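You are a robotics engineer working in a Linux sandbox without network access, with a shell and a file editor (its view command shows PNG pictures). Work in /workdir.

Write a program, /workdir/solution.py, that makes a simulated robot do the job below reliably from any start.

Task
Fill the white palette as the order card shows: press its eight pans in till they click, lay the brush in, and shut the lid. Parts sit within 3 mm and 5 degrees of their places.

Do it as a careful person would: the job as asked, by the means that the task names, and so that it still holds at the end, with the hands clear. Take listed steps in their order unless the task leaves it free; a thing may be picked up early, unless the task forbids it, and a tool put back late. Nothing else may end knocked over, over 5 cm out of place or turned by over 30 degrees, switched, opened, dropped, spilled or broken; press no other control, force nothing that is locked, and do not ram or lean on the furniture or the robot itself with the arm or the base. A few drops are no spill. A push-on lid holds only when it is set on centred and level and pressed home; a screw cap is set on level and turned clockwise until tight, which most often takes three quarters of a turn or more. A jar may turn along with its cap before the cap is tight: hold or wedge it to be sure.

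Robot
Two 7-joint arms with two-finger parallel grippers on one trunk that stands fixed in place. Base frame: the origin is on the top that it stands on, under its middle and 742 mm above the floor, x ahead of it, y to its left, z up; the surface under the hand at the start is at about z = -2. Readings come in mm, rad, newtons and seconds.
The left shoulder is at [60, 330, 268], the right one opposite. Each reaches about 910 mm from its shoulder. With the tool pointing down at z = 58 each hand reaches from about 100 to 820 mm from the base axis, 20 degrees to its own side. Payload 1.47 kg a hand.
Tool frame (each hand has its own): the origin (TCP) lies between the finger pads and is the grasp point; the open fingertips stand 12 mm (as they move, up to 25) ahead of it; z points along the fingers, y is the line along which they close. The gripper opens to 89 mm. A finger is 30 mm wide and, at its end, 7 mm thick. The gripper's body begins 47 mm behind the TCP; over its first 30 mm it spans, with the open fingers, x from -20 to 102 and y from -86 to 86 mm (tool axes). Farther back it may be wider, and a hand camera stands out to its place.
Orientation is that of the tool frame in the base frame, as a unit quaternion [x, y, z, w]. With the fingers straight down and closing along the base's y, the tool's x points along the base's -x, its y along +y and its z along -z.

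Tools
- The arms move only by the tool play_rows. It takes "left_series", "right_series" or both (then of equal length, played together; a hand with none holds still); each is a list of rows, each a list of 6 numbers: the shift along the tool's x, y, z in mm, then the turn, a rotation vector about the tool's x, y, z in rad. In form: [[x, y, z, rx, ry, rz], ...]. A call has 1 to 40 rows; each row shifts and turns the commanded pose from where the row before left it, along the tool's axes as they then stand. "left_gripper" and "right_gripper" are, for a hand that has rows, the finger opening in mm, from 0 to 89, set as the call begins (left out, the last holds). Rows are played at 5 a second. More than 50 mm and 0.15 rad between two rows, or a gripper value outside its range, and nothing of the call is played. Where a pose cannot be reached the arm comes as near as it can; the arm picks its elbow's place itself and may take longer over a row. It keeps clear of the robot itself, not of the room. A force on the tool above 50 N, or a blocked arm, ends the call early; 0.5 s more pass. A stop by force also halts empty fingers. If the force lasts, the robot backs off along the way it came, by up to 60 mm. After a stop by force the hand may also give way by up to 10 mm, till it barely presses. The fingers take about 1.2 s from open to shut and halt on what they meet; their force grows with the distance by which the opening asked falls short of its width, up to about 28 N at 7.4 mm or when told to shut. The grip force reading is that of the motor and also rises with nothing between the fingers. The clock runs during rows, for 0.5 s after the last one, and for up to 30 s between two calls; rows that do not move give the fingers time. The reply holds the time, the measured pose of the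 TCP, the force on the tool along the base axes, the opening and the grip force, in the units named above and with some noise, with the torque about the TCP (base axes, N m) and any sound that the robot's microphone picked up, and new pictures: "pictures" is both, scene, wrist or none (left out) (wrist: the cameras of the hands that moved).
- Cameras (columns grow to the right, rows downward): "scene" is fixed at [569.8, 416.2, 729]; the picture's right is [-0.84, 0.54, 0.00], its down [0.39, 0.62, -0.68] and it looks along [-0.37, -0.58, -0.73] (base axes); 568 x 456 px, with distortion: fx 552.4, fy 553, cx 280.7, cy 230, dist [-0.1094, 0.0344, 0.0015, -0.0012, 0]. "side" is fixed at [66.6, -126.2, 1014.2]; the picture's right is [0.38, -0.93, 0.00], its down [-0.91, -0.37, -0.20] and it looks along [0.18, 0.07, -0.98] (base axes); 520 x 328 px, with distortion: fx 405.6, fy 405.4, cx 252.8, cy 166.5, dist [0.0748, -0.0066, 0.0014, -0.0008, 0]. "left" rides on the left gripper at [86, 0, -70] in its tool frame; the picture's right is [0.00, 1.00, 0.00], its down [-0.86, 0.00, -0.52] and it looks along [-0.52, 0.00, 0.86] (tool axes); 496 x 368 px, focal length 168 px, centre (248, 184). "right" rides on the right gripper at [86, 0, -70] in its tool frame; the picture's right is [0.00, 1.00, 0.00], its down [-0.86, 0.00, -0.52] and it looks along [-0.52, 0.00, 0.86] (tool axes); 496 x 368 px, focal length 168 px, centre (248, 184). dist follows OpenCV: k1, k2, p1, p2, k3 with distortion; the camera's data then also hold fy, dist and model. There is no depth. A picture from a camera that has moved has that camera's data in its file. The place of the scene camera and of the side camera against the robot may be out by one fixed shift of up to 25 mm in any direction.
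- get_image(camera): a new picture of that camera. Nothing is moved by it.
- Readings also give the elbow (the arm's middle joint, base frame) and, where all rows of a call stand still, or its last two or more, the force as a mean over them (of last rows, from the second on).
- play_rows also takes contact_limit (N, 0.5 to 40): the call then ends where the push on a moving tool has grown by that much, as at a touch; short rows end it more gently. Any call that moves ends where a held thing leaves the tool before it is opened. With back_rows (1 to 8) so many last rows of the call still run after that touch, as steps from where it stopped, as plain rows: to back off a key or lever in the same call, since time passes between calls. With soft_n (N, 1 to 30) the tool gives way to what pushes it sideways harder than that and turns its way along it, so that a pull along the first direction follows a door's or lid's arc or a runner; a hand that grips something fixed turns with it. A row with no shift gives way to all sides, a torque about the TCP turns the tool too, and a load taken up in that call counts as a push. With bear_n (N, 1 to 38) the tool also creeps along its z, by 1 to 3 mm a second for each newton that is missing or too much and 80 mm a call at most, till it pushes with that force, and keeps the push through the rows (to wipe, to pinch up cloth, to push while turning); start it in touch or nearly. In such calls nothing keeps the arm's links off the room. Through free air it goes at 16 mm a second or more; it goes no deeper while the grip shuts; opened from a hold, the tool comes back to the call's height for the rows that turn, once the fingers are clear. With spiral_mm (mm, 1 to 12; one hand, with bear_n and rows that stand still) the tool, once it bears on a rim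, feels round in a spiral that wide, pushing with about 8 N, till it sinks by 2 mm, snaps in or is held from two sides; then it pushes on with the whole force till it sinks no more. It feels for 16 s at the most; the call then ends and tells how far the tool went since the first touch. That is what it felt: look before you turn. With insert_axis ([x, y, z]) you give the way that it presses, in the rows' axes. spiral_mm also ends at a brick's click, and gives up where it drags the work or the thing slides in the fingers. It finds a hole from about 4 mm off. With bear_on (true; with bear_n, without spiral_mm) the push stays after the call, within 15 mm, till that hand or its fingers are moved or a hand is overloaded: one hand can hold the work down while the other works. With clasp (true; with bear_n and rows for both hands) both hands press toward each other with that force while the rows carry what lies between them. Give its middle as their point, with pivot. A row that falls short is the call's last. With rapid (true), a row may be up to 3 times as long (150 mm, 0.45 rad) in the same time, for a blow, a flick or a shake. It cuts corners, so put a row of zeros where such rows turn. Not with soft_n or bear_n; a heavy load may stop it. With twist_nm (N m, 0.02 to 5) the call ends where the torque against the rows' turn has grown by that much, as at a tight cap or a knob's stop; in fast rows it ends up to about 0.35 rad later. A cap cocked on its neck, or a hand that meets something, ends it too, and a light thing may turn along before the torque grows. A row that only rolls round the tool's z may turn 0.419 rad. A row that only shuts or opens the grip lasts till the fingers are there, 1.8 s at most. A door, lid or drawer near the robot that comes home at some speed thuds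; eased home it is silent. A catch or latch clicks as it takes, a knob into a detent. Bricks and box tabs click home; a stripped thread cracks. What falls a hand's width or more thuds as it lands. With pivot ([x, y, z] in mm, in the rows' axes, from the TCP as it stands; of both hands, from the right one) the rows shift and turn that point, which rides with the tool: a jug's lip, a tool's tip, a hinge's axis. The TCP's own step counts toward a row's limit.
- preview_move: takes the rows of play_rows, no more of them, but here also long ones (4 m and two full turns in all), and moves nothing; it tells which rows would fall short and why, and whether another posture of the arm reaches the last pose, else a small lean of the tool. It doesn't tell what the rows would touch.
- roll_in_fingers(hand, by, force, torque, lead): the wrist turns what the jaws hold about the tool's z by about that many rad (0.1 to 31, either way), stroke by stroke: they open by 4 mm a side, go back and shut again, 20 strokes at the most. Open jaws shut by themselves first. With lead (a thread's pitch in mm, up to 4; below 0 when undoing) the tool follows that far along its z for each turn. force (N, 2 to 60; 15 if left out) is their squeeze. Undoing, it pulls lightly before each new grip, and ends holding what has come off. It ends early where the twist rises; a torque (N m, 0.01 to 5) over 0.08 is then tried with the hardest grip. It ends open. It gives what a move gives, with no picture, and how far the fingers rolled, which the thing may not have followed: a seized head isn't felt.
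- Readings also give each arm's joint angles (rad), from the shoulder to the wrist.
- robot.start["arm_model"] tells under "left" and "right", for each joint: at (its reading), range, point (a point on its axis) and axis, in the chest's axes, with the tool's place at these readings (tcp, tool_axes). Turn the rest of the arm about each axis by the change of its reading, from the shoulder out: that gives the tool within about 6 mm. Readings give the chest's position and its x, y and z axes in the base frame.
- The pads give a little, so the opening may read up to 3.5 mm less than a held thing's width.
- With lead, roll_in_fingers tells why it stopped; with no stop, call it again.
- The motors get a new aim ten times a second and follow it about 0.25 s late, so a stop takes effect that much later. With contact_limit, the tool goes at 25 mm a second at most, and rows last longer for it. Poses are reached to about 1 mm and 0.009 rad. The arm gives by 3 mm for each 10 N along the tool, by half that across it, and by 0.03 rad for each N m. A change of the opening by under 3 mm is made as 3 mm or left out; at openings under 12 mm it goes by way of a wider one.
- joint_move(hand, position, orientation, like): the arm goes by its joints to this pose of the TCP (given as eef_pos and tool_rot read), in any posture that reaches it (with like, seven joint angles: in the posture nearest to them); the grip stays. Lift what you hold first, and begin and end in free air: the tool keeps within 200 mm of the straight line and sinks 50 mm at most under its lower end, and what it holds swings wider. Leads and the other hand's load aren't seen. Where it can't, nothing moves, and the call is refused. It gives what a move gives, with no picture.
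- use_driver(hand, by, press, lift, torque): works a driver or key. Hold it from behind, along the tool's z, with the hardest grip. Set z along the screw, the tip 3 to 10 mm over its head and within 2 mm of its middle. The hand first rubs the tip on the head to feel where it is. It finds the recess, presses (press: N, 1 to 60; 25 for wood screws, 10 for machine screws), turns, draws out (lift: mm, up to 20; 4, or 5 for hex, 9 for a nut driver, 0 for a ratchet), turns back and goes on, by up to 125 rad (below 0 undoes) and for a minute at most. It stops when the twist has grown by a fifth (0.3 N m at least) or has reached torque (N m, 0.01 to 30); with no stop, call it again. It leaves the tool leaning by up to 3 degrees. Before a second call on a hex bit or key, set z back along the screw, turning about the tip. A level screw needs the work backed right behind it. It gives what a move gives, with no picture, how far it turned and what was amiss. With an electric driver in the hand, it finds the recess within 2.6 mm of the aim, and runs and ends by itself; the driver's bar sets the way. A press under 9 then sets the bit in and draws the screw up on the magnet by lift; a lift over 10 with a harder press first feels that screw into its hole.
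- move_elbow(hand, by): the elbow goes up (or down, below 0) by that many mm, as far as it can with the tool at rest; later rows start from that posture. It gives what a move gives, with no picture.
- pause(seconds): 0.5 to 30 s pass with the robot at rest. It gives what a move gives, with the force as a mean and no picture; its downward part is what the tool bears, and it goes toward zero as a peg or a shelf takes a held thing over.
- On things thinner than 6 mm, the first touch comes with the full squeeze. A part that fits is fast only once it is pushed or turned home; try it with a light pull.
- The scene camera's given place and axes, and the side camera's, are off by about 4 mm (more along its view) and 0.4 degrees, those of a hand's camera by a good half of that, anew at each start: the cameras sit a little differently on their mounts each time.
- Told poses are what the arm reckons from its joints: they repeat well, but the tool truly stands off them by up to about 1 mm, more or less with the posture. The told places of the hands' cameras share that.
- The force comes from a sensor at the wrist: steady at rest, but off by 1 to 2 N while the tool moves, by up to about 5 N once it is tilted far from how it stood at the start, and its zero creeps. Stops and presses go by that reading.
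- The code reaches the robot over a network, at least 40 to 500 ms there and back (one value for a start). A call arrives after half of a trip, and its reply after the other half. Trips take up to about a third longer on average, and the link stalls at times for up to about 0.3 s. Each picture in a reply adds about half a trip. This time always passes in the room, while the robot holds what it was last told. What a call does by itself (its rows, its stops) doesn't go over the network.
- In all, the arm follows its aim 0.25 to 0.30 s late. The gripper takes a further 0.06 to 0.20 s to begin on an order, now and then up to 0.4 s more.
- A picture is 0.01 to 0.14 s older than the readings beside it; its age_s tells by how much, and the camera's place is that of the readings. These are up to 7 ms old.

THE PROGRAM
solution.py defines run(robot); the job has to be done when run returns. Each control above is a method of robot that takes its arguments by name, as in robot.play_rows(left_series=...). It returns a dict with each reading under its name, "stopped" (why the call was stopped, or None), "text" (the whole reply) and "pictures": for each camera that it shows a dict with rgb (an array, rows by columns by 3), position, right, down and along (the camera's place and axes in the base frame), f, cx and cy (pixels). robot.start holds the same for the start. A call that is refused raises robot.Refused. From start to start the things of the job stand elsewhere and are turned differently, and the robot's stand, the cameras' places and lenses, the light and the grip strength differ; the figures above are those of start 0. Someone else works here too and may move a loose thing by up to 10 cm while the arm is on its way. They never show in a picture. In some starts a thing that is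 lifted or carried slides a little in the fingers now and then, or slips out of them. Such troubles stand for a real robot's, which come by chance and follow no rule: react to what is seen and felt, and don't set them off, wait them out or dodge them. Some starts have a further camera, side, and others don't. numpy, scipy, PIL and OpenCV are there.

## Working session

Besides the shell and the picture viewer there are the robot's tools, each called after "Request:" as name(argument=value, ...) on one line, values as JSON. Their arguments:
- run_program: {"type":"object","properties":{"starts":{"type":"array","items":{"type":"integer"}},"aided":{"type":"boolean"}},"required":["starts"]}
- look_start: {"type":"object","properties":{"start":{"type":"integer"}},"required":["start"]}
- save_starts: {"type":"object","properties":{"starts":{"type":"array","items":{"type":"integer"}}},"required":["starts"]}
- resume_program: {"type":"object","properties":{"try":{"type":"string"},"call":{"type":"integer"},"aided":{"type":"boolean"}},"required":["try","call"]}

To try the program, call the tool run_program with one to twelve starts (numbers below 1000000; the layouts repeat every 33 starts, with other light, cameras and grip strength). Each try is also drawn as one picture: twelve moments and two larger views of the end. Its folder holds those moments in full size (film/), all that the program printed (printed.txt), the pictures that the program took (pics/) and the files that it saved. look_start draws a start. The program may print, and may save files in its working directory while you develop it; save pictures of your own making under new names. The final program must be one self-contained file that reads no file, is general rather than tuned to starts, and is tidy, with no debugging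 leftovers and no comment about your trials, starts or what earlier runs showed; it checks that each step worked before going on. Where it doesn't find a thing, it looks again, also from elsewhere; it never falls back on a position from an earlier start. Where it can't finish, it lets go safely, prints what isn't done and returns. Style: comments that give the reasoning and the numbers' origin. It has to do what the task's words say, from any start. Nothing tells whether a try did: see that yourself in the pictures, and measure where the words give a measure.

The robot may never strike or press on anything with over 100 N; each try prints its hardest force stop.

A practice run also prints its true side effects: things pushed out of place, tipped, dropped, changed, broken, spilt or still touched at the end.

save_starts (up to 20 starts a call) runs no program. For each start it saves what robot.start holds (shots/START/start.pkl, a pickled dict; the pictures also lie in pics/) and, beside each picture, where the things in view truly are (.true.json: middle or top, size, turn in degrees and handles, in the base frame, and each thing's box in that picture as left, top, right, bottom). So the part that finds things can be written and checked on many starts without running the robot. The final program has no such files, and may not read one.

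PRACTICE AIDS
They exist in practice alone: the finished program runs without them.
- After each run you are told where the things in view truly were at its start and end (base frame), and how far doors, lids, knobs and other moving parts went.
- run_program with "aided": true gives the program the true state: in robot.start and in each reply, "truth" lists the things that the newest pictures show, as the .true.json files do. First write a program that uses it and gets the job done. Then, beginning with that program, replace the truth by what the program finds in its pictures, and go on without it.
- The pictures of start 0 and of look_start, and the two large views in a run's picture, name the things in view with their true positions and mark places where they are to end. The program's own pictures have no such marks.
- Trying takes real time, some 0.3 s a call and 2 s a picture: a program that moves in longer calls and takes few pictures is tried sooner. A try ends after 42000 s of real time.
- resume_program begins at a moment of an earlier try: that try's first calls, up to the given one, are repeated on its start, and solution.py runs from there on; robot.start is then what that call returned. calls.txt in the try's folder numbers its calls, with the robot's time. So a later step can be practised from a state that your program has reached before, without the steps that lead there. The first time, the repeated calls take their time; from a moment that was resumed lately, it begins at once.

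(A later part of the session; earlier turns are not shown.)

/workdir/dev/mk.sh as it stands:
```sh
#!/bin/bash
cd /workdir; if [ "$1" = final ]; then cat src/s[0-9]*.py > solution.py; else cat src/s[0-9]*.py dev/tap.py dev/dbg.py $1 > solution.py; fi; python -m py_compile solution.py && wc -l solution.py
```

```bash
cd /workdir && cat src/s7_job.py
```

```text
# =============================================================================================
# The job
# =============================================================================================
Held = collections.namedtuple('Held', 'hand name well grip load')  # load is its Box in the tool frame


class Job:
    def __init__(self, robot):
        self.room = Room()
        self.arms = Arms(robot, self.room)
        self.eyes = Eyes(robot, self.arms, self.room)
        self.held = None
        self.order = None
        self.clicked = set()  # the wells whose pan was heard to click
        self.upset = False  # a setback has still to be recovered from

    # ---- taking and laying down

    def carried(self):
        """The held thing in the base frame."""
        (p, R), load = self.arms.pose(self.held.hand), self.held.load
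        return Box(p + R @ load.p, R @ load.R, load.size)

    def in_tool(self, hand, thing):
        p, R = self.arms.pose(hand)
        return Box((thing.p - p) @ R, R.T @ thing.R, thing.size)

    def descend(self, reach, p, R):
        """Down the planned way to a corrected pose, and on till something is felt; returns the way back."""
        arms, hand = self.arms, reach.hand
        way = [p + reach.back * share for share in (1, .7, .4, 6 / reach.back[2])]
        ignore = ('deck', *reach.ignore, *self.room.things)
        if follow(self.room, hand, self.room.posture[hand], R, way, hand_spheres(reach.opening), ignore, -4) is None:
            raise Setback('the way down is no longer free')
        arms.move(hand, way[0], R)
        if not (arms.touch(hand, way[-1] - way[0], 5, 4) or arms.touch(hand, -17 * UP)):
            raise Setback('the hand feels no ground')
        return way[0]

    def lies_as_planned(self, name, option):
        """Take a close look at a thing before gripping it."""
        room, (_, grip, reach) = self.room, option
        planned = room.things[name]
        self.eyes.glance(self.eyes.view(reach.hand))
        thing, tool = room.things[name], hand_spheres(reach.opening)
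        neighbours = [box for other, box in room.things.items() if other != name]
        return (self.eyes.trust[name] and np.linalg.norm(thing.p - planned.p) < 12
                and abs(wrap(thing.yaw - planned.yaw)) < .25
                and (box_distance(placed(tool, *grip.pose(thing)), neighbours) > tool[:, 3] - 2).all())

    def pick(self, name, well, option):
        """Take a thing: the fingertips feel for the ground beside it, rise a little and close."""
        room, arms, (_, grip, reach) = self.room, self.arms, option
        hand, thing = reach.hand, room.things[name]
        (p, R), width = grip.pose(thing), grip.width(thing)
        above = self.descend(reach, p, R)
        ground = arms.pose(hand)[0][2] + low_corner(R, reach.opening)[2]
        if ground > thing.p[2] - thing.size[2] / 2 + 3.5:  # vision tells heights to about 2 mm
            raise Setback(f'the hand is stopped on its way to the {name} one')
        arms.shift(hand, (grip.tip_gap + low_corner(R, reach.opening)[2] - low_corner(R, width)[2]) * UP)
        # Asking for 8 mm less than the width gives the full grip.
        if abs(arms.set_opening(hand, width - 8) - width) > 2.5:
            arms.set_opening(hand, reach.opening)
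            self.eyes.missed(name)
            raise Setback(f'the fingers missed the {name} one')
        load = self.in_tool(hand, Box([*thing.p[:2], ground + thing.size[2] / 2], thing.R, thing.size))
        load.p[1] = 0  # the fingers centre what they grip
        self.held = Held(hand, name, well, grip, load)
        self.eyes.take(name)
        arms.play(hand, [(point, R) for point in np.linspace(arms.aim[hand][0] + 5 * UP, above, 4)])

    def still_holds(self):
        return abs(self.arms.opening(self.held.hand) - self.held.grip.width(self.held.load)) < 4

    def forget_load(self, trust):
        """The held thing now lies under the hand."""
        thing, name = self.carried(), self.held.name
        thing.p[2] = self.room.table + thing.size[2] / 2 + DECK[2] * self.room.over_deck(thing.p)
        self.eyes.put(name, Box(thing.p, turn(2, thing.yaw), thing.size), trust)
        self.held = None

    def release(self, play):
        if not self.still_holds():
            raise Setback('the load is gone')
        self.arms.set_opening(self.held.hand, self.held.grip.width(self.held.load) + play)
        self.forget_load(SEEN)

    def lay_aside(self):
        hand, name, well, grip, load = self.held
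        reach = plan_aside(self.room, hand, name, well, grip, self.carried()).reach
        if reach is None:
            raise Setback('there is no free spot on the table')
        with self.room.trying('spot', spot_name(reach.p)):
            self.arms.approach(reach, load)
            above = self.descend(reach, reach.p, reach.R)
        self.release(10)
        self.arms.move(hand, above, step=12)

    def fetch(self, name, well):
        """Get a thing into a hand in a grip in which it can go into its well."""
        room = self.room
        for _ in range(10):
            self.eyes.seek(name)
            option, angle = plan_fetch(room, name, well)
            if option.reach is None:
                self.eyes.missed(name)
                raise Setback(f'neither hand can reach the {name} one')
            if angle != room.lid_angle:
                self.swing_lid(angle)
                continue
            with room.trying(name, option.reach.hand, option.grip.tilt, option.grip.quarter):
                self.arms.approach(option.reach)
                if not self.lies_as_planned(name, option):
                    continue
                self.pick(name, well, option)
            if option.grip.final:
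                return
            self.lay_aside()
        raise Setback(f'the {name} one keeps getting away')

    # ---- the palette

    def placing(self, option):
        return self.room.trying(self.held.well, self.held.hand, option.grip.tilt, option.grip.quarter)

    def load_outline(self):
        thing = self.carried()
        return Box(thing.p, thing.R, thing.size + 5)

    def hover(self):
        """Bring the held thing over its place and measure the palette; returns (Option, View)."""
        hand, _, well, grip, load = self.held
        for _ in range(4):
            option = cheapest(place for place in plan_places(self.room, well, [hand])
                              if (place.grip.tilt, place.grip.shift) == (grip.tilt, grip.shift))
            if option.reach is None:
                break
            with self.placing(option):
                self.arms.approach(option.reach, load)
            if not self.still_holds():
                raise Setback('the load is gone')
            view = self.eyes.view(hand)
            if self.eyes.check_palette(view, [self.load_outline()]):
                return option, view
        raise Setback("the place can't be reached in this grip")

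    def feel_into_well(self, hand, target):
        """Set the held pan down round the target, a TCP at the deck's height, till it sinks in.

        The well leaves only 0.5 mm on each side, about what vision and the arm are good for.
        Each miss rules out the places round it, and the next try goes where most chance is left.
        """
        arms, axes = self.arms, self.room.palette.R[:, :2]
        offsets = patch((7, 5), spacing=.2)
        chance = (1 + ((offsets / [1.1, .8]) ** 2).sum(1)) ** -2.5
        fits = (abs(offsets[:, None] - offsets) < .45).all(2)
        for _ in range(14):
            (aim, R), stands = arms.aim[hand], arms.pose(hand)[0]
            goal = aim + target + axes @ offsets[(fits @ chance).argmax()] - stands
            # Always coming from the same side makes the joints stick in the same way.
            side = 2 * turn(2, heading(goal - SHOULDER[hand]))[:, 1]
            arms.play(hand, [(aim + 3 * UP, R), (goal + 4 * UP + side, R), (goal + 2 * UP, R)])
            arms.touch(hand, -7 * UP, step=.8)
            landed = arms.pose(hand)[0] - target
            if landed[2] < -1.3:
                return True
            chance[(abs(offsets - landed @ axes) < .45).all(1)] *= .1
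        return False

    def insert(self, option, view):
        """Lower the held pan into its well and let go of it; returns the way back."""
        room, arms, (_, grip, reach) = self.room, self.arms, option
        hand, name, well = self.held[:3]
        pan = find_held_pan(view, self.carried())
        if np.linalg.norm(pan.p - self.carried().p) > 4.5:  # the fingers would land on the next pan
            raise Setback(f'the {name} pan has slid in the fingers')
        self.held = self.held._replace(load=self.in_tool(hand, pan))
        # Set down 4 mm off on purpose, the pan stands on the deck. That gives the deck's height by
        # feel, and a picture in which the pan and its well compare without parallax.
        seat = room.seat(well, DECK[2])
        R = grip.pose(seat)[1]
        above = self.descend(reach, seat.at(0, 4, 0) - R @ self.held.load.p, R)
        view, stands = self.eyes.view(hand), arms.pose(hand)[0]
        if not self.eyes.check_palette(view, [self.load_outline()]):
            raise Setback('the palette has moved')
        seat, pan = room.seat(well, DECK[2]), self.carried()
        pan.p[2] = seat.p[2]
        if not self.feel_into_well(hand, stands + seat.p - find_held_pan(view, pan).p):
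            raise Setback(f"the {name} pan doesn't go into its well")
        self.release(7)
        return above

    def press_pan(self, hand, well, grip):
        """Press a pan that lies in its well till it clicks; returns how high its top came to stand.

        It would slide in the grip at 20 N, which is less than its catch may need, so the shut
        fingers press it from above: in the middle, and failing that toward either end.
        """
        room, arms = self.room, self.arms
        top, R = press_pose(room, well, grip)[0] + 6 * UP, arms.aim[hand][1]
        arms.move(hand, np.r_[arms.aim[hand][0][:2], top[2]])
        arms.set_opening(hand, 0)
        lowest = np.inf
        for v in (0, 7, -7, 0):
            arms.move(hand, top + v * room.palette.R[:, 1])
            arms.touch(hand, -12 * UP)
            lowest = arms.press(hand, 'snap') + low_corner(R, 0)[2]
            if 'snap' in arms.heard:
                break
            arms.shift(hand, 3 * UP)
        return lowest - room.table

    def set_pan(self, name, well):
        room, arms = self.room, self.arms
        self.fetch(name, well)
        option, view = self.hover()
        hand, arms.heard = option.reach.hand, ''
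        with self.placing(option):
            above = self.insert(option, view)
            # A pan on its catch sticks so fast that it would lift the palette: it is never pulled out.
            self.eyes.take(name)
            room.filled.add(well)
            height = self.press_pan(hand, well, option.grip)
        if 'snap' in arms.heard:
            self.clicked.add(well)
        elif height > DECK[2] + PAN[2] - 1.8:  # it stands on the well's rim, not 2.6 mm lower on the catch
            room.filled.discard(well)
            self.eyes.put(name, room.seat(well, DECK[2]), SEEN)
            raise Setback(f'the {name} pan has missed its well')
        arms.move(hand, above, step=15)

    def press_again(self, well):
        """Press a pan that was left on its catch, with whichever hand does that best."""
        room, arms, options = self.room, self.arms, []
        for hand, quarter, tilt in itertools.product(HANDS, range(4), (0, .25, -.25)):
            # Along the pan the shut fingers are narrower than it, so its neighbours take none of the force.
            grip = Grip(quarter, tilt, 0, True)
            reach = plan_reach(room, hand, *press_pose(room, well, grip), 0, ('deck',)) if tilt or quarter % 2 else None
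            if reach is not None:
                options.append(Option(reach.cost + 2 * abs(tilt) + room.doubt(well, hand, tilt, quarter), grip, reach))
        _, grip, reach = cheapest(options)
        if reach is None:
            raise Setback(f'neither hand can reach the {self.order[well]} pan')
        with room.trying(well, reach.hand, grip.tilt, grip.quarter):
            arms.approach(reach)
            if not self.eyes.check_palette(self.eyes.view(reach.hand)):
                raise Setback('the palette has moved')
            arms.heard = ''
            self.press_pan(reach.hand, well, grip)
            if 'snap' not in arms.heard:
                raise Setback(f"the {self.order[well]} pan doesn't click")
        self.clicked.add(well)
        arms.shift(reach.hand, reach.back, step=15)

    def lay_brush(self):
        room, arms = self.room, self.arms
        self.fetch('brush', None)
        option, view = self.hover()
        hand, seat = self.held.hand, room.seat(None)
        R = option.grip.pose(seat)[1]
        load = self.in_tool(hand, find_held_brush(view, self.carried()))
        with self.placing(option):
            above = self.descend(option.reach, seat.p - R @ load.p, R)
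        self.release(7)
        arms.move(hand, above, step=8)
        view = self.eyes.view(hand)
        self.eyes.check_palette(view, [seat])
        brush, seat = self.eyes.on_deck(view, 'brush', 13), room.seat(None)
        if brush is None:
            self.eyes.trust['brush'] = MISSING
            raise Setback("the brush isn't in its trough")
        room.things['brush'] = brush
        if np.linalg.norm(seat.local(brush.p)[:2]) > 3 or abs(wrap(brush.yaw - seat.yaw, np.pi)) > np.radians(4):
            raise Setback('the brush lies askew')
        self.eyes.take('brush')

    def push_lid(self, reach, u, target):
        """From the point above a planned start, push the lid along its arc, for the palette slides at 1 N."""
        room, arms, hand, R = self.room, self.arms, reach.hand, reach.R
        closing = target < room.lid_angle
        arms.move(hand, reach.p + reach.back)
        if arms.touch(hand, -reach.back, 4, 4):
            raise Setback('the fingers are stopped on their way to the lid')
        angles = np.linspace(room.lid_angle, target, int(abs(target - room.lid_angle) / .06) + 2)
        arc = [lid_push(room, angle, closing, u, R) for angle in angles]
        points = [*np.linspace(arms.aim[hand][0], arc[0], 4)[1:-1], *arc]
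        self.eyes.palette_lost = True  # till the lid has been seen at its new angle
        if arms.play(hand, [(point, R) for point in points], contact_limit=9)['stopped']:
            arms.aim[hand] = arms.pose(hand)
        away = arms.aim[hand][0] + (6 if closing else -6) * room.lid(target).R[:, 2] * [1, 1, closing]
        arms.play(hand, [(away - rise * R[:, 2], R) for rise in (0, 10, 22, 35)])
        room.lid_angle = target

    def swing_lid(self, target):
        room, eyes = self.room, self.eyes
        for _ in range(4):
            plan, planned = plan_lid(room, target), room.lid()
            if plan is None:
                raise Setback('neither hand can reach the lid')
            reach, u, quarter = plan
            with room.trying('lid', reach.hand, u, quarter):
                self.arms.approach(reach)
                eyes.check_lid(reach.hand)
                if np.linalg.norm(room.lid().at(u, -45, 0) - planned.at(u, -45, 0)) < 7:
                    self.push_lid(reach, u, target)
                    eyes.check_lid(reach.hand)
                    return
        raise Setback('the lid keeps moving')

    def shut_lid(self):
        room, arms = self.room, self.arms
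        if room.lid_angle > 1.2 and plan_lid(room, .1) is None:
            self.swing_lid(1.)
        if room.lid_angle > .2:
            arms.heard = ''
            self.swing_lid(.1)
        options = []
        for hand, quarter, tilt, u in itertools.product(HANDS, range(4), (0, .3, -.3), (0, 35, -35)):
            # The catch is at the middle of the front bar.
            R, way = pointing_down(room.palette.yaw + quarter * np.pi / 2, tilt), ('catch', hand, u, quarter)
            p = room.palette.at(u, HINGE[1] - LID_LENGTH + 7, HINGE[2] + LID_THICKNESS + 3) - low_corner(R, 0)
            reach = plan_reach(room, hand, p, R, 0, ('deck', 'lid'))
            if reach is not None:
                options.append(Option(reach.cost + 2 * abs(tilt) + abs(u) / 40 + room.doubt(*way), way, reach))
        _, way, reach = cheapest(options)
        if reach is None:
            raise Setback("neither hand can reach the lid's catch")
        with room.trying(*way):
            arms.approach(reach)
            above = self.descend(reach, reach.p, reach.R)
            arms.press(reach.hand, 'click')
            arms.move(reach.hand, above, step=15)
            if 'click' not in arms.heard:
                self.eyes.palette_lost = True
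                raise Setback("the lid didn't click")

    # ---- the whole

    def recover(self):
        """Back to empty hands that are clear of everything, and to a palette whose place is known."""
        if self.held is not None and not self.still_holds():
            self.forget_load(MISSING)
        for hand in HANDS:
            self.arms.back_off(hand)
        if self.held is not None:
            self.lay_aside()
        if self.eyes.palette_lost:
            self.eyes.seek_palette()
        self.upset = False

    def attempt(self, step, *arguments, tries=7):
        """Repeat a step till it works; False if it never does."""
        for _ in range(tries):
            try:
                if self.upset:
                    self.recover()
                step(*arguments)
                return True
            except Setback as setback:
                self.upset = True
                print(f'Setback: {setback}')
        return False

    def survey(self):
        # A repeated round looks from other places.
        shift = self.eyes.rng.uniform(-50, 50, 3) * bool(self.eyes.offset)
        self.order = self.eyes.survey(shift)

    def effort(self, well):
        name = self.order[well]
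        return plan_fetch(self.room, name, well)[0].cost if self.eyes.trust[name] else np.inf

    def work(self):
        """Do the steps in their order; returns what isn't done."""
        if not self.attempt(self.survey):
            return ['the pans', 'the brush', 'the lid']
        left = list(range(len(self.order)))
        while left and self.held is None and not self.eyes.palette_lost:
            # The row grows from one pan outward, so that each new pan has an empty well beside it.
            well = min([well for well in left if {well - 1, well + 1} & self.room.filled] or left, key=self.effort)
            left.remove(well)
            for _ in range(7):
                if well not in self.room.filled:
                    self.attempt(self.set_pan, self.order[well], well, tries=1)
            if well in self.room.filled - self.clicked:
                self.attempt(self.press_again, well, tries=3)
        missing = [f'the {name} pan' for well, name in enumerate(self.order) if well not in self.clicked]
        if missing or not self.attempt(self.lay_brush):
            return missing + ['the brush', 'the lid']
        return [] if self.attempt(self.shut_lid) else ['the lid']

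    def withdraw(self):
        """Leave the hands empty and clear. What couldn't be laid aside is set down where it is."""
        arms = self.arms
        if self.held is not None:
            with contextlib.suppress(Setback):
                arms.touch(self.held.hand, (self.room.table - self.carried().p[2]) * UP, 4, 4)
                self.release(10)
        for step, hand in itertools.product((arms.back_off, arms.park), HANDS):
            with contextlib.suppress(Setback):
                step(hand)


def run(robot):
    job = Job(robot)
    undone = job.work()
    job.withdraw()
    print('Not done: ' + ', '.join(undone) if undone else 'The palette is filled and shut.')
```

```bash
cd /workdir && dev/mk.sh && cat dev/tap.py dev/dbg.py dev/x_drop.py dev/drops.py dev/lg.sh
```

```text
2021 solution.py


# ---- development tap
import pickle, time as _time, sys as _sys
np.set_printoptions(precision=2, suppress=True, linewidth=200)
LOG = open('log.txt', 'w')
def log(*a):
    print(*a, file=LOG, flush=True)
class Tap:
    def __init__(s, robot):
        s.robot = robot; s.start = robot.start; s.Refused = robot.Refused
        s.T = {}; s.shots = []; s.n = 0; s.last = robot.start; s.tag = ''; s.tags = []; s.take(robot.start)
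    def take(s, r):
        if 'left_eef_pos' in r: s.last = r
        for x in r.get('truth') or []: s.T[x['name']] = x
        for c, p in (r.get('pictures') or {}).items():
            p = dict(p); p.update(cam=c, n=s.n, tag=s.tag, truth=dict(s.T), seen=[x['name'] for x in r.get('truth') or []],
                                  state={k: v for k, v in s.last.items() if k.startswith(('left_', 'right_', 'time'))})
            s.shots.append(p)
    def __getattr__(s, name):
        def f(**k):
            fr = _sys._getframe(1); st = []
            while fr and fr.f_code.co_name != 'run': st.append(fr.f_code.co_name); fr = fr.f_back
            s.tag = '/'.join(x for x in st[::-1] if x not in ('play', 'move', 'shift', 'do', '<lambda>', 'picture', '<listcomp>', 'work', 'attempt', 'shoot', 'view'))
            h = k.get('hand') or k.get('camera') or ('left' if 'left_series' in k else 'right')
            try: r = getattr(s.robot, name)(**k)
            except s.Refused as e:
                log('   REFUSED', s.tag, name, h, str(e)[:300], np.round(k.get('position', 0)), np.round(k.get('like', 0), 2)); raise
            s.n += 1; s.take(r); s.tags.append(s.tag)
            extra = [l[:200] if 'as much as was asked' not in l else 'TOUCH' for l in r['text'].split('\n') if not l.startswith(('time', 'left joints', 'right joints', 'left_', 'right_', 'chest', 'truth'))]
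            if 'left_eef_pos' in r:
                log(s.n, '%.1f' % r['time'], s.tag[-44:], h[0], r[h + '_eef_pos'], 'F', r[h + '_ft_force'], 'w', r[h + '_gripper_width'], *extra,
                    *([np.round(r[h + '_joint angles'], 2)] if 'travel' in s.tag else []))
            else: log(s.n, s.tag[-44:], name, h[0], *(extra if 'would fall short' in r['text'] else []))
            return r
        return f
    def dump(s): pickle.dump(s.shots, open('shots.pkl', 'wb'))


# ---- development logging (wraps the real functions; changes no behaviour)
import traceback
TAP = None
def _true(name):
    return TAP.T.get({'brush': 'double brush', 'stand': 'brush stand'}.get(name, name + ' eyeshadow pan'))
def _err(name, b):
    t = _true(name)
    if not t: return '%s' % b.p.round(0)
    return '%s err %s %.0fdeg tilt %s' % (b.p.round(0), (-b.local(np.array(t['centre']))).round(1), np.degrees(wrap(b.yaw - np.radians(t['yaw']), np.pi)), t.get('tilt'))
def _wrap(owner, name, after):
    f = getattr(owner, name) if owner else globals()[name]
    def g(*a, **k):
        t = _time.process_time(); r = f(*a, **k)
        try: after(r, _time.process_time() - t, *a, **k)
        except Exception as e: log('   # log error', name, repr(e))
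        return r
    g.__code__ = g.__code__.replace(co_name='do')
    setattr(owner, name, g) if owner else globals().__setitem__(name, g)
def _opt(o): return 'none' if o.reach is None else 'c%.2f %s q%d t%.2f s%d %s open%d' % (o.cost, o.reach.hand[0], o.grip.quarter, o.grip.tilt, o.grip.shift, 'final' if o.grip.final else 'ASIDE', o.reach.opening)
_wrap(None, 'plan_fetch', lambda r, t, room, n, w: log('   # plan', n, _opt(r[0]), 'lid %.0f' % np.degrees(r[1]), '%.1fs' % t))
_wrap(None, 'plan_aside', lambda r, t, *a: log('   # aside', _opt(r), r.reach and r.reach.p.round(), '%.1fs' % t))
_wrap(None, 'plan_lid', lambda r, t, room, a: log('   # lidplan %.0f' % np.degrees(a), r and (r[0].hand, round(float(r[0].cost),2), r[1], r[0].R[:, 2].round(2)), '%.1fs' % t))
_wrap(None, 'find_lid_angle', lambda r, t, *a: log('   # lid seen %.0f' % np.degrees(r), TAP.T.get('refill palette lid', {}).get('now')))
def _held(r, t, v, b, *a): log('   # held', JOB.held.name, 'shift %.2f' % b.local(r.p)[0], _err(JOB.held.name, r)); TAP.shots[-1]['held'] = (JOB.held.name, b.p, b.R, r.p)
_wrap(None, 'find_held_pan', _held); _wrap(None, 'find_held_brush', _held)
def _pal(r, t, views, room, p, hidden=(), *a):
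    l = TAP.T.get('refill palette lid')
    log('   # palette', *(r and (r.p.round(2), float(round(np.degrees(r.yaw), 2)), 'moved', p.local(r.p).round(2), 'err', l and (HINGE - r.local(np.array(l['pivot']))).round(1)) or [None]))
    TAP.shots[-1]['pal'] = (p.p, p.R, set(room.filled), room.lid_angle, [(b.p, b.R, b.size) for b in hidden])
_wrap(None, 'fit_palette', _pal)
_last = {}
def _not(r, t, s, *a):
    o = []
    for n, b in s.room.things.items():
        old = _last.get(n); tr = _true(n)
        if old is None or np.linalg.norm((old[0].p - b.p)[:2]) > 5 or old[1] != s.trust[n]:
            o.append('%s:%d:%s' % (n, s.trust[n], '%.0f' % np.linalg.norm((b.p - tr['centre'])[:2]) if tr else b.p[:2].round()))
        _last[n] = b, s.trust[n]
    if o: log('   # notice', *o)
_wrap(Eyes, 'notice', _not)
_wrap(Job, 'press_pan', lambda r, t, s, *a: log('   # pressed to %.1f' % r, s.arms.heard))
_wrap(Eyes, 'on_deck', lambda r, t, s, v, n, h: log('   # on deck', n, r and (_err(n, r), s.room.palette.local(r.p).round(1))))
_wrap(Job, 'feel_into_well', lambda r, t, s, h, tg: log('   # feel', s.held.name, r, 'tries', sum('feel_into' in x and 'touch' in x for x in TAP.tags[-1 - TAP.tags[::-1].index(next(x for x in TAP.tags[::-1] if 'feel_into' not in x)):]), 'at tool xyz', ((s.arms.pose(h)[0] - tg) @ pointing_down(heading(s.arms.pose(h)[1][:, 0]))).round(2), 'target', tg.round(2)))
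_init = Job.__init__
def _i(s, r):
    global JOB
    _init(s, r); JOB = s
Job.__init__ = _i
_print = print
_said = {}
def print(*a, **k):
    if 'file' not in k: log('   !!', *a); _said.setdefault(str(a[0]).replace('Setback: ', '')[:80], []).append(TAP.n)
    else: _print(*a, **k)
_run = run
def run(robot):
    global TAP
    TAP = Tap(robot)
    try: _run(TAP)
    except Exception: _print(traceback.format_exc()[-900:])
    finally: TAP.dump()
    _print(*['%s %s;' % (k, v[:4] + ['..%d' % len(v)] * (len(v) > 4)) for k, v in _said.items()])
    _print('time', TAP.last['time'], 'cpu %.0f' % _time.process_time())

def _run(robot):
    job=Job(robot);arms=job.arms;room=job.room;eyes=job.eyes;job.attempt(job.survey)
    rng=np.random.default_rng(int(abs(room.palette.p[0])*100));left=sorted(range(8),key=job.effort)[:1]
    for _ in range(2): left+=[min([w for w in range(8) if w not in left and {w-1,w+1}&set(left)],key=job.effort)]
    for w in left: job.attempt(job.set_pan,job.order[w],w,tries=2)
    names=[n for n in rng.permutation(list(PAN_COLOURS)) if n in room.things];us=list(rng.permutation([-75,-25,25,75]));REC=[]
    def drop(name,k):
        eyes.seek(name);o=plan_any_pick(room,name,1.6)
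        if o.reach is None: return
        arms.approach(o.reach)
        if not job.lies_as_planned(name,o): raise Setback('moved')
        job.pick(name,0,o);hand=o.reach.hand
        for _ in range(300):
            spot=room.palette.at(us[k%4]+rng.uniform(-10,10),rng.uniform(-45,30),0) if k>=len(names)-4 else np.array([rng.uniform(150,400),rng.uniform(-250,250),room.table])
            if k<len(names)-4 and box_distance(spot,room.obstacles())<70: continue
            R=pointing_down(rng.uniform(0,7),o.grip.tilt+rng.choice([-1,1])*rng.uniform(.3,1.25))@turn(0,rng.uniform(-.3,.3))
            r=plan_reach(room,hand,spot+rng.uniform(50,65)*UP,R,50,back=10.)
            if r is not None and r.cost<1: break
        arms.approach(r,job.held.load);arms.set_opening(hand,50);job.forget_load(MISSING);eyes.taken.add(name)
        arms.back_off(hand);n0=TAP.n
        for i in range(4):
            eyes.look_at(room.things[name].p,(110,170) if i else (170,250));t=_true(name);room.things[name]=Box(t['centre'],np.eye(3),(40,40,30))
        REC.append((name,n0,TAP.n,set(room.filled),room.palette.p,room.palette.R,room.lid_angle,dict(eyes.offset),dict(eyes.table_colour)));_print(name,t['tilt'],t['foot_top_z'],room.palette.local(np.array(t['centre'])).round(),end='; ')
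    for k,name in enumerate(names): job.attempt(drop,name,k,tries=2)
    pickle.dump(REC,open('drops.pkl','wb'))
exec(open('/workdir/dev/vc.py').read())
def cases():
    for f in sorted(glob.glob('/workdir/runs/*/drops.pkl')):
        r=f.split('/')[-2];S=handshots(r)
        for name,n0,n1,filled,P,R,lid,off,tc in pickle.load(open(f,'rb')):
            ps=[p for p in S if n0<p['n']<=n1];T=ps[-1]['truth'];room=room_from_truth(T);room.filled=filled;room.palette=Box(P,R,DECK);room.table=P[2];V=[]
            for p in ps: v=mkview(p,off[p['cam']]);label(v,table_colour(v,room,tc[p['cam']]));V.append(v)
            yield r[9:],str(name),room,V,T[name+' eyeshadow pan'],T
def crop(v,c,half=32,size=120):
    d=(c-v.origin)@v.axes[:,2];k=size/2/(half*v.f/d);x=v.project(c);M=np.array([[k,0,size/2-k*x[0]],[0,k,size/2-k*x[1]]])
    return cv2.warpAffine(v.rgb,M,(size,size),flags=cv2.INTER_CUBIC).clip(0,255).astype(np.uint8),M
if __name__=='__main__':
    ims=[]
    for r,name,room,V,t,T in cases():
        for v in V[-3:]: ims.append(crop(v,np.array(t['centre']))[0])
        cv2.putText(ims[-3],'%s %s %d'%(r,name[:4],t['tilt']),(1,11),0,.4,(255,0,0))
    save('/workdir/tmp/a.png',tile(ims,12))
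#!/bin/bash
# lg.sh run from to
awk -v a=$2 -v b=$3 '/^[0-9]/{n=$1} n>=a&&n<=b' /workdir/runs/$1/log.txt | sed -E 's/ F \[-?[01]\.[0-9], -?[01]\.[0-9], -?[01]\.[0-9]\]//; s/[a-z_]*\/(fetch|approach)\///g; s/set_pan\///' | uniq | cut -c1-${4:-150}
```

Request:
run_program(starts=[5,7,18,20], aided=true)

```text
start 5: the program ran to its end; ended at 686 s after 374 calls; force stops 0; side effects: none; picture: runs/024_start5/film.png
truly, at the start (base frame, mm): refill palette middle [196.0, -192.0, 0.0], turned 0.0 degrees; double brush middle [173.0, -385.0, 0.0], turned -172.0 degrees; white eyeshadow pan middle [295.0, -453.0, -1.0], turned 80.0 degrees; pink eyeshadow pan middle [228.0, 16.0, -1.0], turned 162.0 degrees; gold eyeshadow pan middle [31.0, -127.0, -1.0], turned 146.0 degrees; orange eyeshadow pan middle [133.0, -74.0, -1.0], turned -42.0 degrees; teal eyeshadow pan middle [304.0, -3.0, -1.0], turned -124.0 degrees; brown eyeshadow pan middle [361.0, -212.0, -1.0], turned 149.0 degrees; purple eyeshadow pan middle [240.0, -474.0, -1.0], turned -122.0 degrees; black eyeshadow pan middle [93.0, 22.0, -1.0], turned -114.0 degrees; order card middle [548.0, -143.0, 127.0], turned -78.0 degrees; refill palette lid middle [196.0, -111.0, 37.0], turned to 125.8 degrees (shut 0.0, open 135.0); blue eyeshadow pan middle [193.0, -40.0, -1.0], turned -79.0 degrees; carton of empty palettes middle [459.0, 314.0, 49.0], turned -82.0 degrees
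truly, at the end (base frame, mm): refill palette middle [196.0, -193.0, 0.0], turned 0.0 degrees; double brush middle [195.0, -171.0, 4.0], turned 0.0 degrees; white eyeshadow pan middle [112.0, -216.0, 3.0], turned -180.0 degrees; pink eyeshadow pan middle [136.0, -216.0, 3.0], turned 180.0 degrees; gold eyeshadow pan middle [160.0, -216.0, 3.0], turned -180.0 degrees; orange eyeshadow pan middle [184.0, -216.0, 3.0], turned 0.0 degrees; teal eyeshadow pan middle [208.0, -216.0, 3.0], turned -180.0 degrees; brown eyeshadow pan middle [232.0, -216.0, 3.0], turned 0.0 degrees; purple eyeshadow pan middle [256.0, -216.0, 3.0], turned 0.0 degrees; black eyeshadow pan middle [280.0, -216.0, 3.0], turned -180.0 degrees
truly, parts that move: refill palette lid turns from 0 (shut) to 135 (open) degrees: 125.8 at the start, -0 to 133.5 on the way, -0 at the end
The palette is filled and shut. [374];
time 686.2 cpu 44

start 7: the program ran to its end; ended at 822 s after 397 calls; force stops 0; side effects: none; picture: runs/024_start7/film.png
truly, at the start (base frame, mm): refill palette middle [132.0, -156.0, 2.0], turned -67.0 degrees; double brush middle [343.0, -298.0, 2.0], turned -96.0 degrees; white eyeshadow pan middle [393.0, -320.0, 1.0], turned -4.0 degrees; pink eyeshadow pan middle [118.0, 147.0, 1.0], turned 48.0 degrees; gold eyeshadow pan middle [182.0, 303.0, 1.0], turned 129.0 degrees; orange eyeshadow pan middle [271.0, -30.0, 1.0], turned 135.0 degrees; teal eyeshadow pan middle [324.0, -136.0, 1.0], turned 146.0 degrees; brown eyeshadow pan middle [242.0, 132.0, 1.0], turned -113.0 degrees; purple eyeshadow pan middle [383.0, -75.0, 1.0], turned -81.0 degrees; black eyeshadow pan middle [299.0, 57.0, 1.0], turned -23.0 degrees; carton of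 brushes middle [550.0, -526.0, 41.0], turned -77.0 degrees; order card middle [547.0, -125.0, 128.0], turned -94.0 degrees; blue eyeshadow pan middle [208.0, 84.0, 1.0], turned -89.0 degrees; refill palette lid middle [206.0, -124.0, 38.0], turned to 125.8 degrees (shut 0.0, open 135.0); brush stand middle [267.0, -424.0, 3.0], turned 2.0 degrees; green eyeshadow pan middle [289.0, -313.0, 1.0], turned -86.0 degrees
truly, at the end (base frame, mm): refill palette middle [133.0, -156.0, 2.0], turned -67.0 degrees; double brush middle [154.0, -148.0, 6.0], turned 113.0 degrees; white eyeshadow pan middle [79.0, -88.0, 5.0], turned -67.0 degrees; pink eyeshadow pan middle [88.0, -110.0, 5.0], turned 113.0 degrees; gold eyeshadow pan middle [98.0, -132.0, 5.0], turned 113.0 degrees; orange eyeshadow pan middle [107.0, -154.0, 5.0], turned -67.0 degrees; teal eyeshadow pan middle [117.0, -176.0, 5.0], turned -67.0 degrees; brown eyeshadow pan middle [126.0, -198.0, 5.0], turned -67.0 degrees; purple eyeshadow pan middle [136.0, -220.0, 5.0], turned -67.0 degrees; black eyeshadow pan middle [145.0, -242.0, 5.0], turned 113.0 degrees; blotter cup middle [225.0, 895.0, 41.0], turned -68.0 degrees
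truly, parts that move: refill palette lid turns from 0 (shut) to 135 (open) degrees: 125.8 at the start, -0 to 129.1 on the way, -0 at the end
The palette is filled and shut. [395];
time 821.4 cpu 48

start 18: the program ran to its end; ended at 655 s after 367 calls; force stops 1, the hardest at 50 N; side effects: none; picture: runs/024_start18/film.png
truly, at the start (base frame, mm): refill palette middle [168.0, 85.0, 5.0], turned -18.0 degrees; double brush middle [319.0, -55.0, 5.0], turned -162.0 degrees; white eyeshadow pan middle [249.0, -385.0, 4.0], turned 175.0 degrees; pink eyeshadow pan middle [188.0, 346.0, 4.0], turned -71.0 degrees; gold eyeshadow pan middle [214.0, 235.0, 4.0], turned -99.0 degrees; orange eyeshadow pan middle [249.0, -168.0, 4.0], turned -101.0 degrees; teal eyeshadow pan middle [360.0, 323.0, 4.0], turned -149.0 degrees; brown eyeshadow pan middle [50.0, -137.0, 4.0], turned 50.0 degrees; purple eyeshadow pan middle [98.0, -19.0, 4.0], turned -164.0 degrees; black eyeshadow pan middle [379.0, 150.0, 4.0], turned -14.0 degrees; carton of empty palettes middle [573.0, 429.0, 54.0], turned -101.0 degrees; order card middle [582.0, 3.0, 132.0], turned -98.0 degrees; refill palette lid middle [194.0, 161.0, 42.0], turned to 125.8 degrees (shut 0.0, open 135.0); blue eyeshadow pan middle [204.0, 184.0, 4.0], turned -98.0 degrees; green eyeshadow pan middle [222.0, -221.0, 4.0], turned -95.0 degrees; brush stand middle [184.0, -327.0, 7.0], turned -7.0 degrees
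truly, at the end (base frame, mm): refill palette middle [169.0, 84.0, 5.0], turned -18.0 degrees; double brush middle [176.0, 104.0, 9.0], turned 162.0 degrees; white eyeshadow pan middle [82.0, 89.0, 8.0], turned 162.0 degrees; pink eyeshadow pan middle [105.0, 81.0, 8.0], turned 162.0 degrees; gold eyeshadow pan middle [127.0, 74.0, 8.0], turned -18.0 degrees; orange eyeshadow pan middle [150.0, 66.0, 8.0], turned 162.0 degrees; teal eyeshadow pan middle [173.0, 59.0, 8.0], turned -19.0 degrees; brown eyeshadow pan middle [196.0, 51.0, 8.0], turned -18.0 degrees; purple eyeshadow pan middle [219.0, 44.0, 8.0], turned -18.0 degrees; black eyeshadow pan middle [241.0, 36.0, 8.0], turned 162.0 degrees
truly, parts that move: refill palette lid turns from 0 (shut) to 135 (open) degrees: 125.8 at the start, -0 to 135 on the way, -0 at the end
stopped in row 3 (right hand): the force on the tool passed its limit at 50 N (t [351]; The palette is filled and shut. [367];
time 655.0 cpu 36

start 20: the program ran to its end; ended at 701 s after 405 calls; force stops 0; side effects: none; picture: runs/024_start20/film.png
truly, at the start (base frame, mm): refill palette middle [205.0, 140.0, 5.0], turned 95.0 degrees; double brush middle [256.0, -227.0, 5.0], turned -143.0 degrees; white eyeshadow pan middle [60.0, 67.0, 4.0], turned -95.0 degrees; pink eyeshadow pan middle [177.0, 455.0, 4.0], turned 140.0 degrees; gold eyeshadow pan middle [214.0, 367.0, 4.0], turned -39.0 degrees; orange eyeshadow pan middle [387.0, 260.0, 4.0], turned 146.0 degrees; teal eyeshadow pan middle [329.0, 525.0, 4.0], turned -55.0 degrees; brown eyeshadow pan middle [346.0, 32.0, 4.0], turned 111.0 degrees; purple eyeshadow pan middle [101.0, 122.0, 4.0], turned -174.0 degrees; black eyeshadow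 pan middle [-21.0, 391.0, 4.0], turned -27.0 degrees; order card middle [574.0, 165.0, 132.0], turned -87.0 degrees; carton of brushes middle [548.0, -192.0, 44.0], turned -72.0 degrees; green eyeshadow pan middle [268.0, -4.0, 4.0], turned -81.0 degrees; brush stand middle [257.0, -116.0, 7.0], turned 7.0 degrees; refill palette lid middle [125.0, 132.0, 42.0], turned to 125.8 degrees (shut 0.0, open 135.0)
truly, at the end (base frame, mm): refill palette middle [205.0, 140.0, 5.0], turned 95.0 degrees; double brush middle [184.0, 137.0, 9.0], turned 95.0 degrees; white eyeshadow pan middle [236.0, 59.0, 9.0], turned -85.0 degrees; pink eyeshadow pan middle [233.0, 83.0, 9.0], turned 95.0 degrees; gold eyeshadow pan middle [231.0, 106.0, 9.0], turned -85.0 degrees; orange eyeshadow pan middle [229.0, 130.0, 9.0], turned 95.0 degrees; teal eyeshadow pan middle [227.0, 154.0, 9.0], turned -85.0 degrees; brown eyeshadow pan middle [225.0, 178.0, 9.0], turned 95.0 degrees; purple eyeshadow pan middle [222.0, 202.0, 9.0], turned 95.0 degrees; black eyeshadow pan middle [220.0, 226.0, 9.0], turned -85.0 degrees; blotter cup middle [94.0, 1194.0, 44.0], turned -63.0 degrees; carton of empty palettes middle [449.0, 713.0, 54.0], turned -87.0 degrees
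truly, parts that move: refill palette lid turns from 0 (shut) to 135 (open) degrees: 125.8 at the start, -0 to 129.7 on the way, -0 at the end
neither hand can reach the black one [286, 296]; The palette is filled and shut. [405];
time 700.5 cpu 50
```

```bash
cd /workdir && dev/lg.sh 024_start18 336 367 190; echo; dev/lg.sh 024_start20 278 312 150
```

```text
336 shut_lid/swing_lid/check_lid get_image r
   # palette [169.12  83.56   0.  ] -18.4 moved [ 0.52 -0.    0.04] err [ 1.2 -0.5  0.5]
   # lid seen 136 135.0
   # lidplan 6 ('right', 0.51, 0, array([ 0.,  0., -1.])) 0.1s
337 590.1 id/travel/<genexpr>/swing r [215.5, 221.6, 105.6] w 0.0 [ 1.27  0.48  0.03  1.76 -0.01  0.9   0.05]
338 shut_lid/swing_lid/check_lid get_image r
   # palette [168.87  83.64   0.01] -17.79 moved [-0.26 -0.    0.  ] err [ 0.4 -0.5  0.5]
   # lid seen 136 135.0
339 591.5 shut_lid/swing_lid/push_lid r [215.6, 221.5, 105.5] w 0.0
340 594.4 shut_lid/swing_lid/push_lid/touch r [215.1, 222.1, 66.3] w 0.0
341 603.6 shut_lid/swing_lid/push_lid r [163.3, 67.8, 57.0] w 0.0
342 604.6 shut_lid/swing_lid/push_lid r [163.6, 66.9, 52.0] w 0.0
343 606.1 shut_lid/swing_lid/push_lid r [163.5, 67.2, 93.2] w 0.0
344 shut_lid/swing_lid/check_lid get_image r
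   # palette None
   # lid seen 8 6.5
345 609.8 travel/<genexpr>/swing r [156.4, 46.4, 86.7] w 0.0 [ 1.19 -0.02  0.13  2.52  0.01  0.64 -1.52]
346 610.7 shut_lid/descend r [156.5, 46.6, 86.7] w 0.0
347 613.3 shut_lid/descend/touch r [157.1, 46.5, 52.5] w 0.0
348 615.4 shut_lid/descend/touch r [156.9, 46.5, 46.9] w 0.0 TOUCH
349 616.7 shut_lid/press r [156.8, 46.2, 46.1] F [-0.1, -2.7, 7.1] w 0.0
350 618.0 shut_lid/press r [156.6, 46.2, 44.4] F [-1.1, -5.3, 12.0] w 0.0
351 619.2 shut_lid/press r [156.5, 46.1, 42.9] F [0.3, -0.7, 2.2] w 0.0 heard: click stops so far: 1, the hardest at 50 N stopped in row 3 (right hand): the force on the tool passed its limi
   !! Setback: stopped in row 3 (right hand): the force on the tool passed its limit at 50 N (the readings are from after the stop); the commanded pose is now the measured one
352 620.7 recover/back_off r [157.1, 45.8, 83.2] w 0.0 stops so far: 1, the hardest at 50 N
353 624.0 park/travel/<genexpr>/swing r [347.7, -221.1, 124.0] w 0.0 stops so far: 1, the hardest at 50 N [ 0.31 -0.4   0.07  2.75 -0.    0.79 -0.81]
354 626.1 park/travel/<genexpr>/swing r [253.1, -452.0, 127.2] w 0.0 stops so far: 1, the hardest at 50 N [-0.55 -0.78 -0.01  2.98 -0.01  0.94 -0.1 ]
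355 630.3 park/travel/<genexpr>/swing r [64.3, -819.3, 238.6] w 0.0 stops so far: 1, the hardest at 50 N [-2.84  0.2   1.26  1.94  0.05  1.14 -0.04]
356 631.7 set_opening l [63.6, 819.8, 238.9] w 0.0 stops so far: 1, the hardest at 50 N
357 634.1 travel/<genexpr>/swing l [46.6, 574.2, 154.2] w 0.0 stops so far: 1, the hardest at 50 N [-1.61 -0.75 -0.02  2.88 -0.01  1.01  0.84]
358 636.6 travel/<genexpr>/swing l [330.2, 382.4, 124.2] w 0.0 stops so far: 1, the hardest at 50 N [-0.2  -0.54  0.01  2.85  0.    0.83  0.88]
359 639.1 travel/<genexpr>/swing l [156.7, 46.1, 86.6] w 0.0 stops so far: 1, the hardest at 50 N [ 1.24 -0.32  0.    2.82  0.    0.64  0.93]
360 640.1 shut_lid/descend l [156.5, 46.2, 86.4] w 0.0 stops so far: 1, the hardest at 50 N
361 642.6 shut_lid/descend/touch l [156.3, 46.8, 52.1] w 0.0 stops so far: 1, the hardest at 50 N
362 645.1 shut_lid/descend/touch l [156.8, 46.2, 43.1] w 0.0 stops so far: 1, the hardest at 50 N TOUCH
363 646.0 shut_lid/press l [156.6, 46.3, 44.8] w 0.0 stops so far: 1, the hardest at 50 N
364 647.4 shut_lid l [156.4, 46.5, 86.7] w 0.0 stops so far: 1, the hardest at 50 N
365 650.0 withdraw/park/travel/<genexpr>/swing l [330.0, 383.3, 124.4] w 0.0 stops so far: 1, the hardest at 50 N [-0.2  -0.54  0.01  2.85  0.01  0.83  0.87]
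366 652.5 withdraw/park/travel/<genexpr>/swing l [45.9, 574.6, 154.7] w 0.0 stops so far: 1, the hardest at 50 N [-1.61 -0.75 -0.02  2.88 -0.01  1.01  0.83]
367 655.0 withdraw/park/travel/<genexpr>/swing l [63.2, 819.7, 238.9] w 0.0 stops so far: 1, the hardest at 50 N [-2.86  0.21  1.27  1.94  0.05  1.14 -0.04]
   !! The palette is filled and shut.

278 468.5 press_pan r [235.6, 52.9, 45.4] w 41.3
279 470.0 press_pan/set_opening r [235.6, 53.2, 45.6] w 0.0
280 470.9 press_pan r [236.1, 54.0, 45.6] w 0.0
281 473.0 press_pan/touch r [236.5, 54.6, 39.2] w 0.0 TOUCH
282 474.3 press_pan/press r [236.8, 55.0, 39.1] F [-1.1, -2.3, 7.1] w 0.0
283 475.6 press_pan/press r [236.9, 55.0, 38.9] F [-2.3, -5.7, 16.2] w 0.0
284 476.9 press_pan/press r [236.6, 54.8, 37.8] F [-2.9, -7.2, 21.0] w 0.0 heard: snap
285 478.3 press_pan/press r [236.5, 54.9, 41.1] w 0.0
   # pressed to 13.9 heard: snap
286 479.8 set_pan r [231.9, 51.1, 74.2] w 0.0
   # plan black none lid 99 1.2s
   !! Setback: neither hand can reach the black one
287 484.4 park/travel/<genexpr>/swing r [372.5, -252.0, 120.0] w 0.0 [ 0.22 -0.33  0.04  2.71 -0.01  0.76 -0.28]
288 486.2 park/travel/<genexpr>/swing r [245.0, -464.5, 117.9] w 0.0 [-0.62 -0.76 -0.01  3.   -0.01  0.9  -0.03]
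289 489.9 park/travel/<genexpr>/swing r [63.7, -819.6, 238.8] w 0.0 [-2.85  0.21  1.26  1.94  0.05  1.14 -0.04]
290 494.5 seek/travel/<genexpr>/swing l [-90.9, 590.0, 154.0] w 0.0 [-2.03 -0.5  -0.07  2.73 -0.04  0.91 -1.77]
291 496.1 seek/travel/<genexpr>/swing l [-77.7, 451.2, 107.2] w 0.0 [-2.02 -1.13 -0.53  3.12 -0.53  1.15 -2.23]
292 seek/look_at get_image l
   # notice black:1:3
293 498.4 seek/travel/<genexpr>/swing l [-99.1, 426.6, 109.2] w 0.0 [-2.74 -1.04  0.22  3.13  0.21  1.05 -2.39]
294 seek/look_at get_image l
295 500.4 seek/travel/<genexpr>/swing l [-117.2, 427.1, 105.6] w 0.0 [-2.59 -0.9  -0.06  3.1  -0.06  0.94 -1.98]
296 seek/look_at get_image l
   # notice black:1:66
   # plan black none lid 99 1.2s
   !! Setback: neither hand can reach the black one
297 504.5 seek/travel/<genexpr>/swing l [98.3, 525.9, 124.1] w 0.0 [-1.43 -0.97  0.06  3.07  0.06  1.04 -2.02]
298 506.7 seek/travel/<genexpr>/swing l [254.3, 349.7, 141.5] w 0.0 [-0.22 -1.03  0.13  3.04  0.12  1.13 -2.02]
299 508.9 seek/travel/<genexpr>/swing l [130.1, 152.7, 155.9] w 0.0 [ 0.99 -1.09  0.21  3.01  0.2   1.22 -2.03]
300 511.1 seek/travel/<genexpr>/swing l [-89.0, 220.3, 168.2] w 0.0 [ 2.16 -1.17  0.33  2.98  0.31  1.32 -2.05]
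301 512.3 seek/travel/<genexpr>/swing l [-88.9, 220.2, 108.2] w 0.0 [ 2.22 -1.08  0.39  3.13  0.39  1.09 -2.06]
302 seek/look_at get_image l
   # notice black:1:397
303 515.7 seek/travel/<genexpr>/swing l [-211.4, 108.5, 105.1] w 0.0 [ 2.38 -0.19  0.07  2.64  0.02  0.7  -0.39]
304 seek/look_at get_image l
   # notice black:0:397
305 518.8 seek/travel/<genexpr>/swing l [-107.9, 251.9, 119.9] w 0.0 [ 2.7  -1.06  0.01  3.11  0.01  1.09 -1.83]
306 seek/look_at get_image l
   # notice black:2:2
   # plan black c4.02 l q0 t-0.45 s-5 ASIDE open48 lid 99 0.9s
307 521.7 approach/travel/<genexpr>/swing l [-108.4, 252.2, 144.8] w 0.0 [ 2.68 -1.1   0.03  3.05  0.03  1.19 -1.84]
308 525.5 approach/travel/<genexpr>/swing l [234.6, 316.5, 155.5] w 0.0 [ 0.07 -0.84 -0.02  2.89  0.01  1.32 -0.87]
309 529.2 approach/travel/<genexpr>/swing l [-84.6, 424.2, 164.5] w 0.0 [-2.52 -0.59 -0.09  2.73 -0.    1.44  0.11]
310 530.6 approach/travel/<genexpr>/swing l [-41.3, 403.5, 65.6] w 0.0 [-2.52 -0.55 -0.08  3.03  0.    1.1   0.1 ]
311 532.3 approach/set_opening l [-41.3, 403.4, 65.6] w 48.0
312 lies_as_planned get_image l
```

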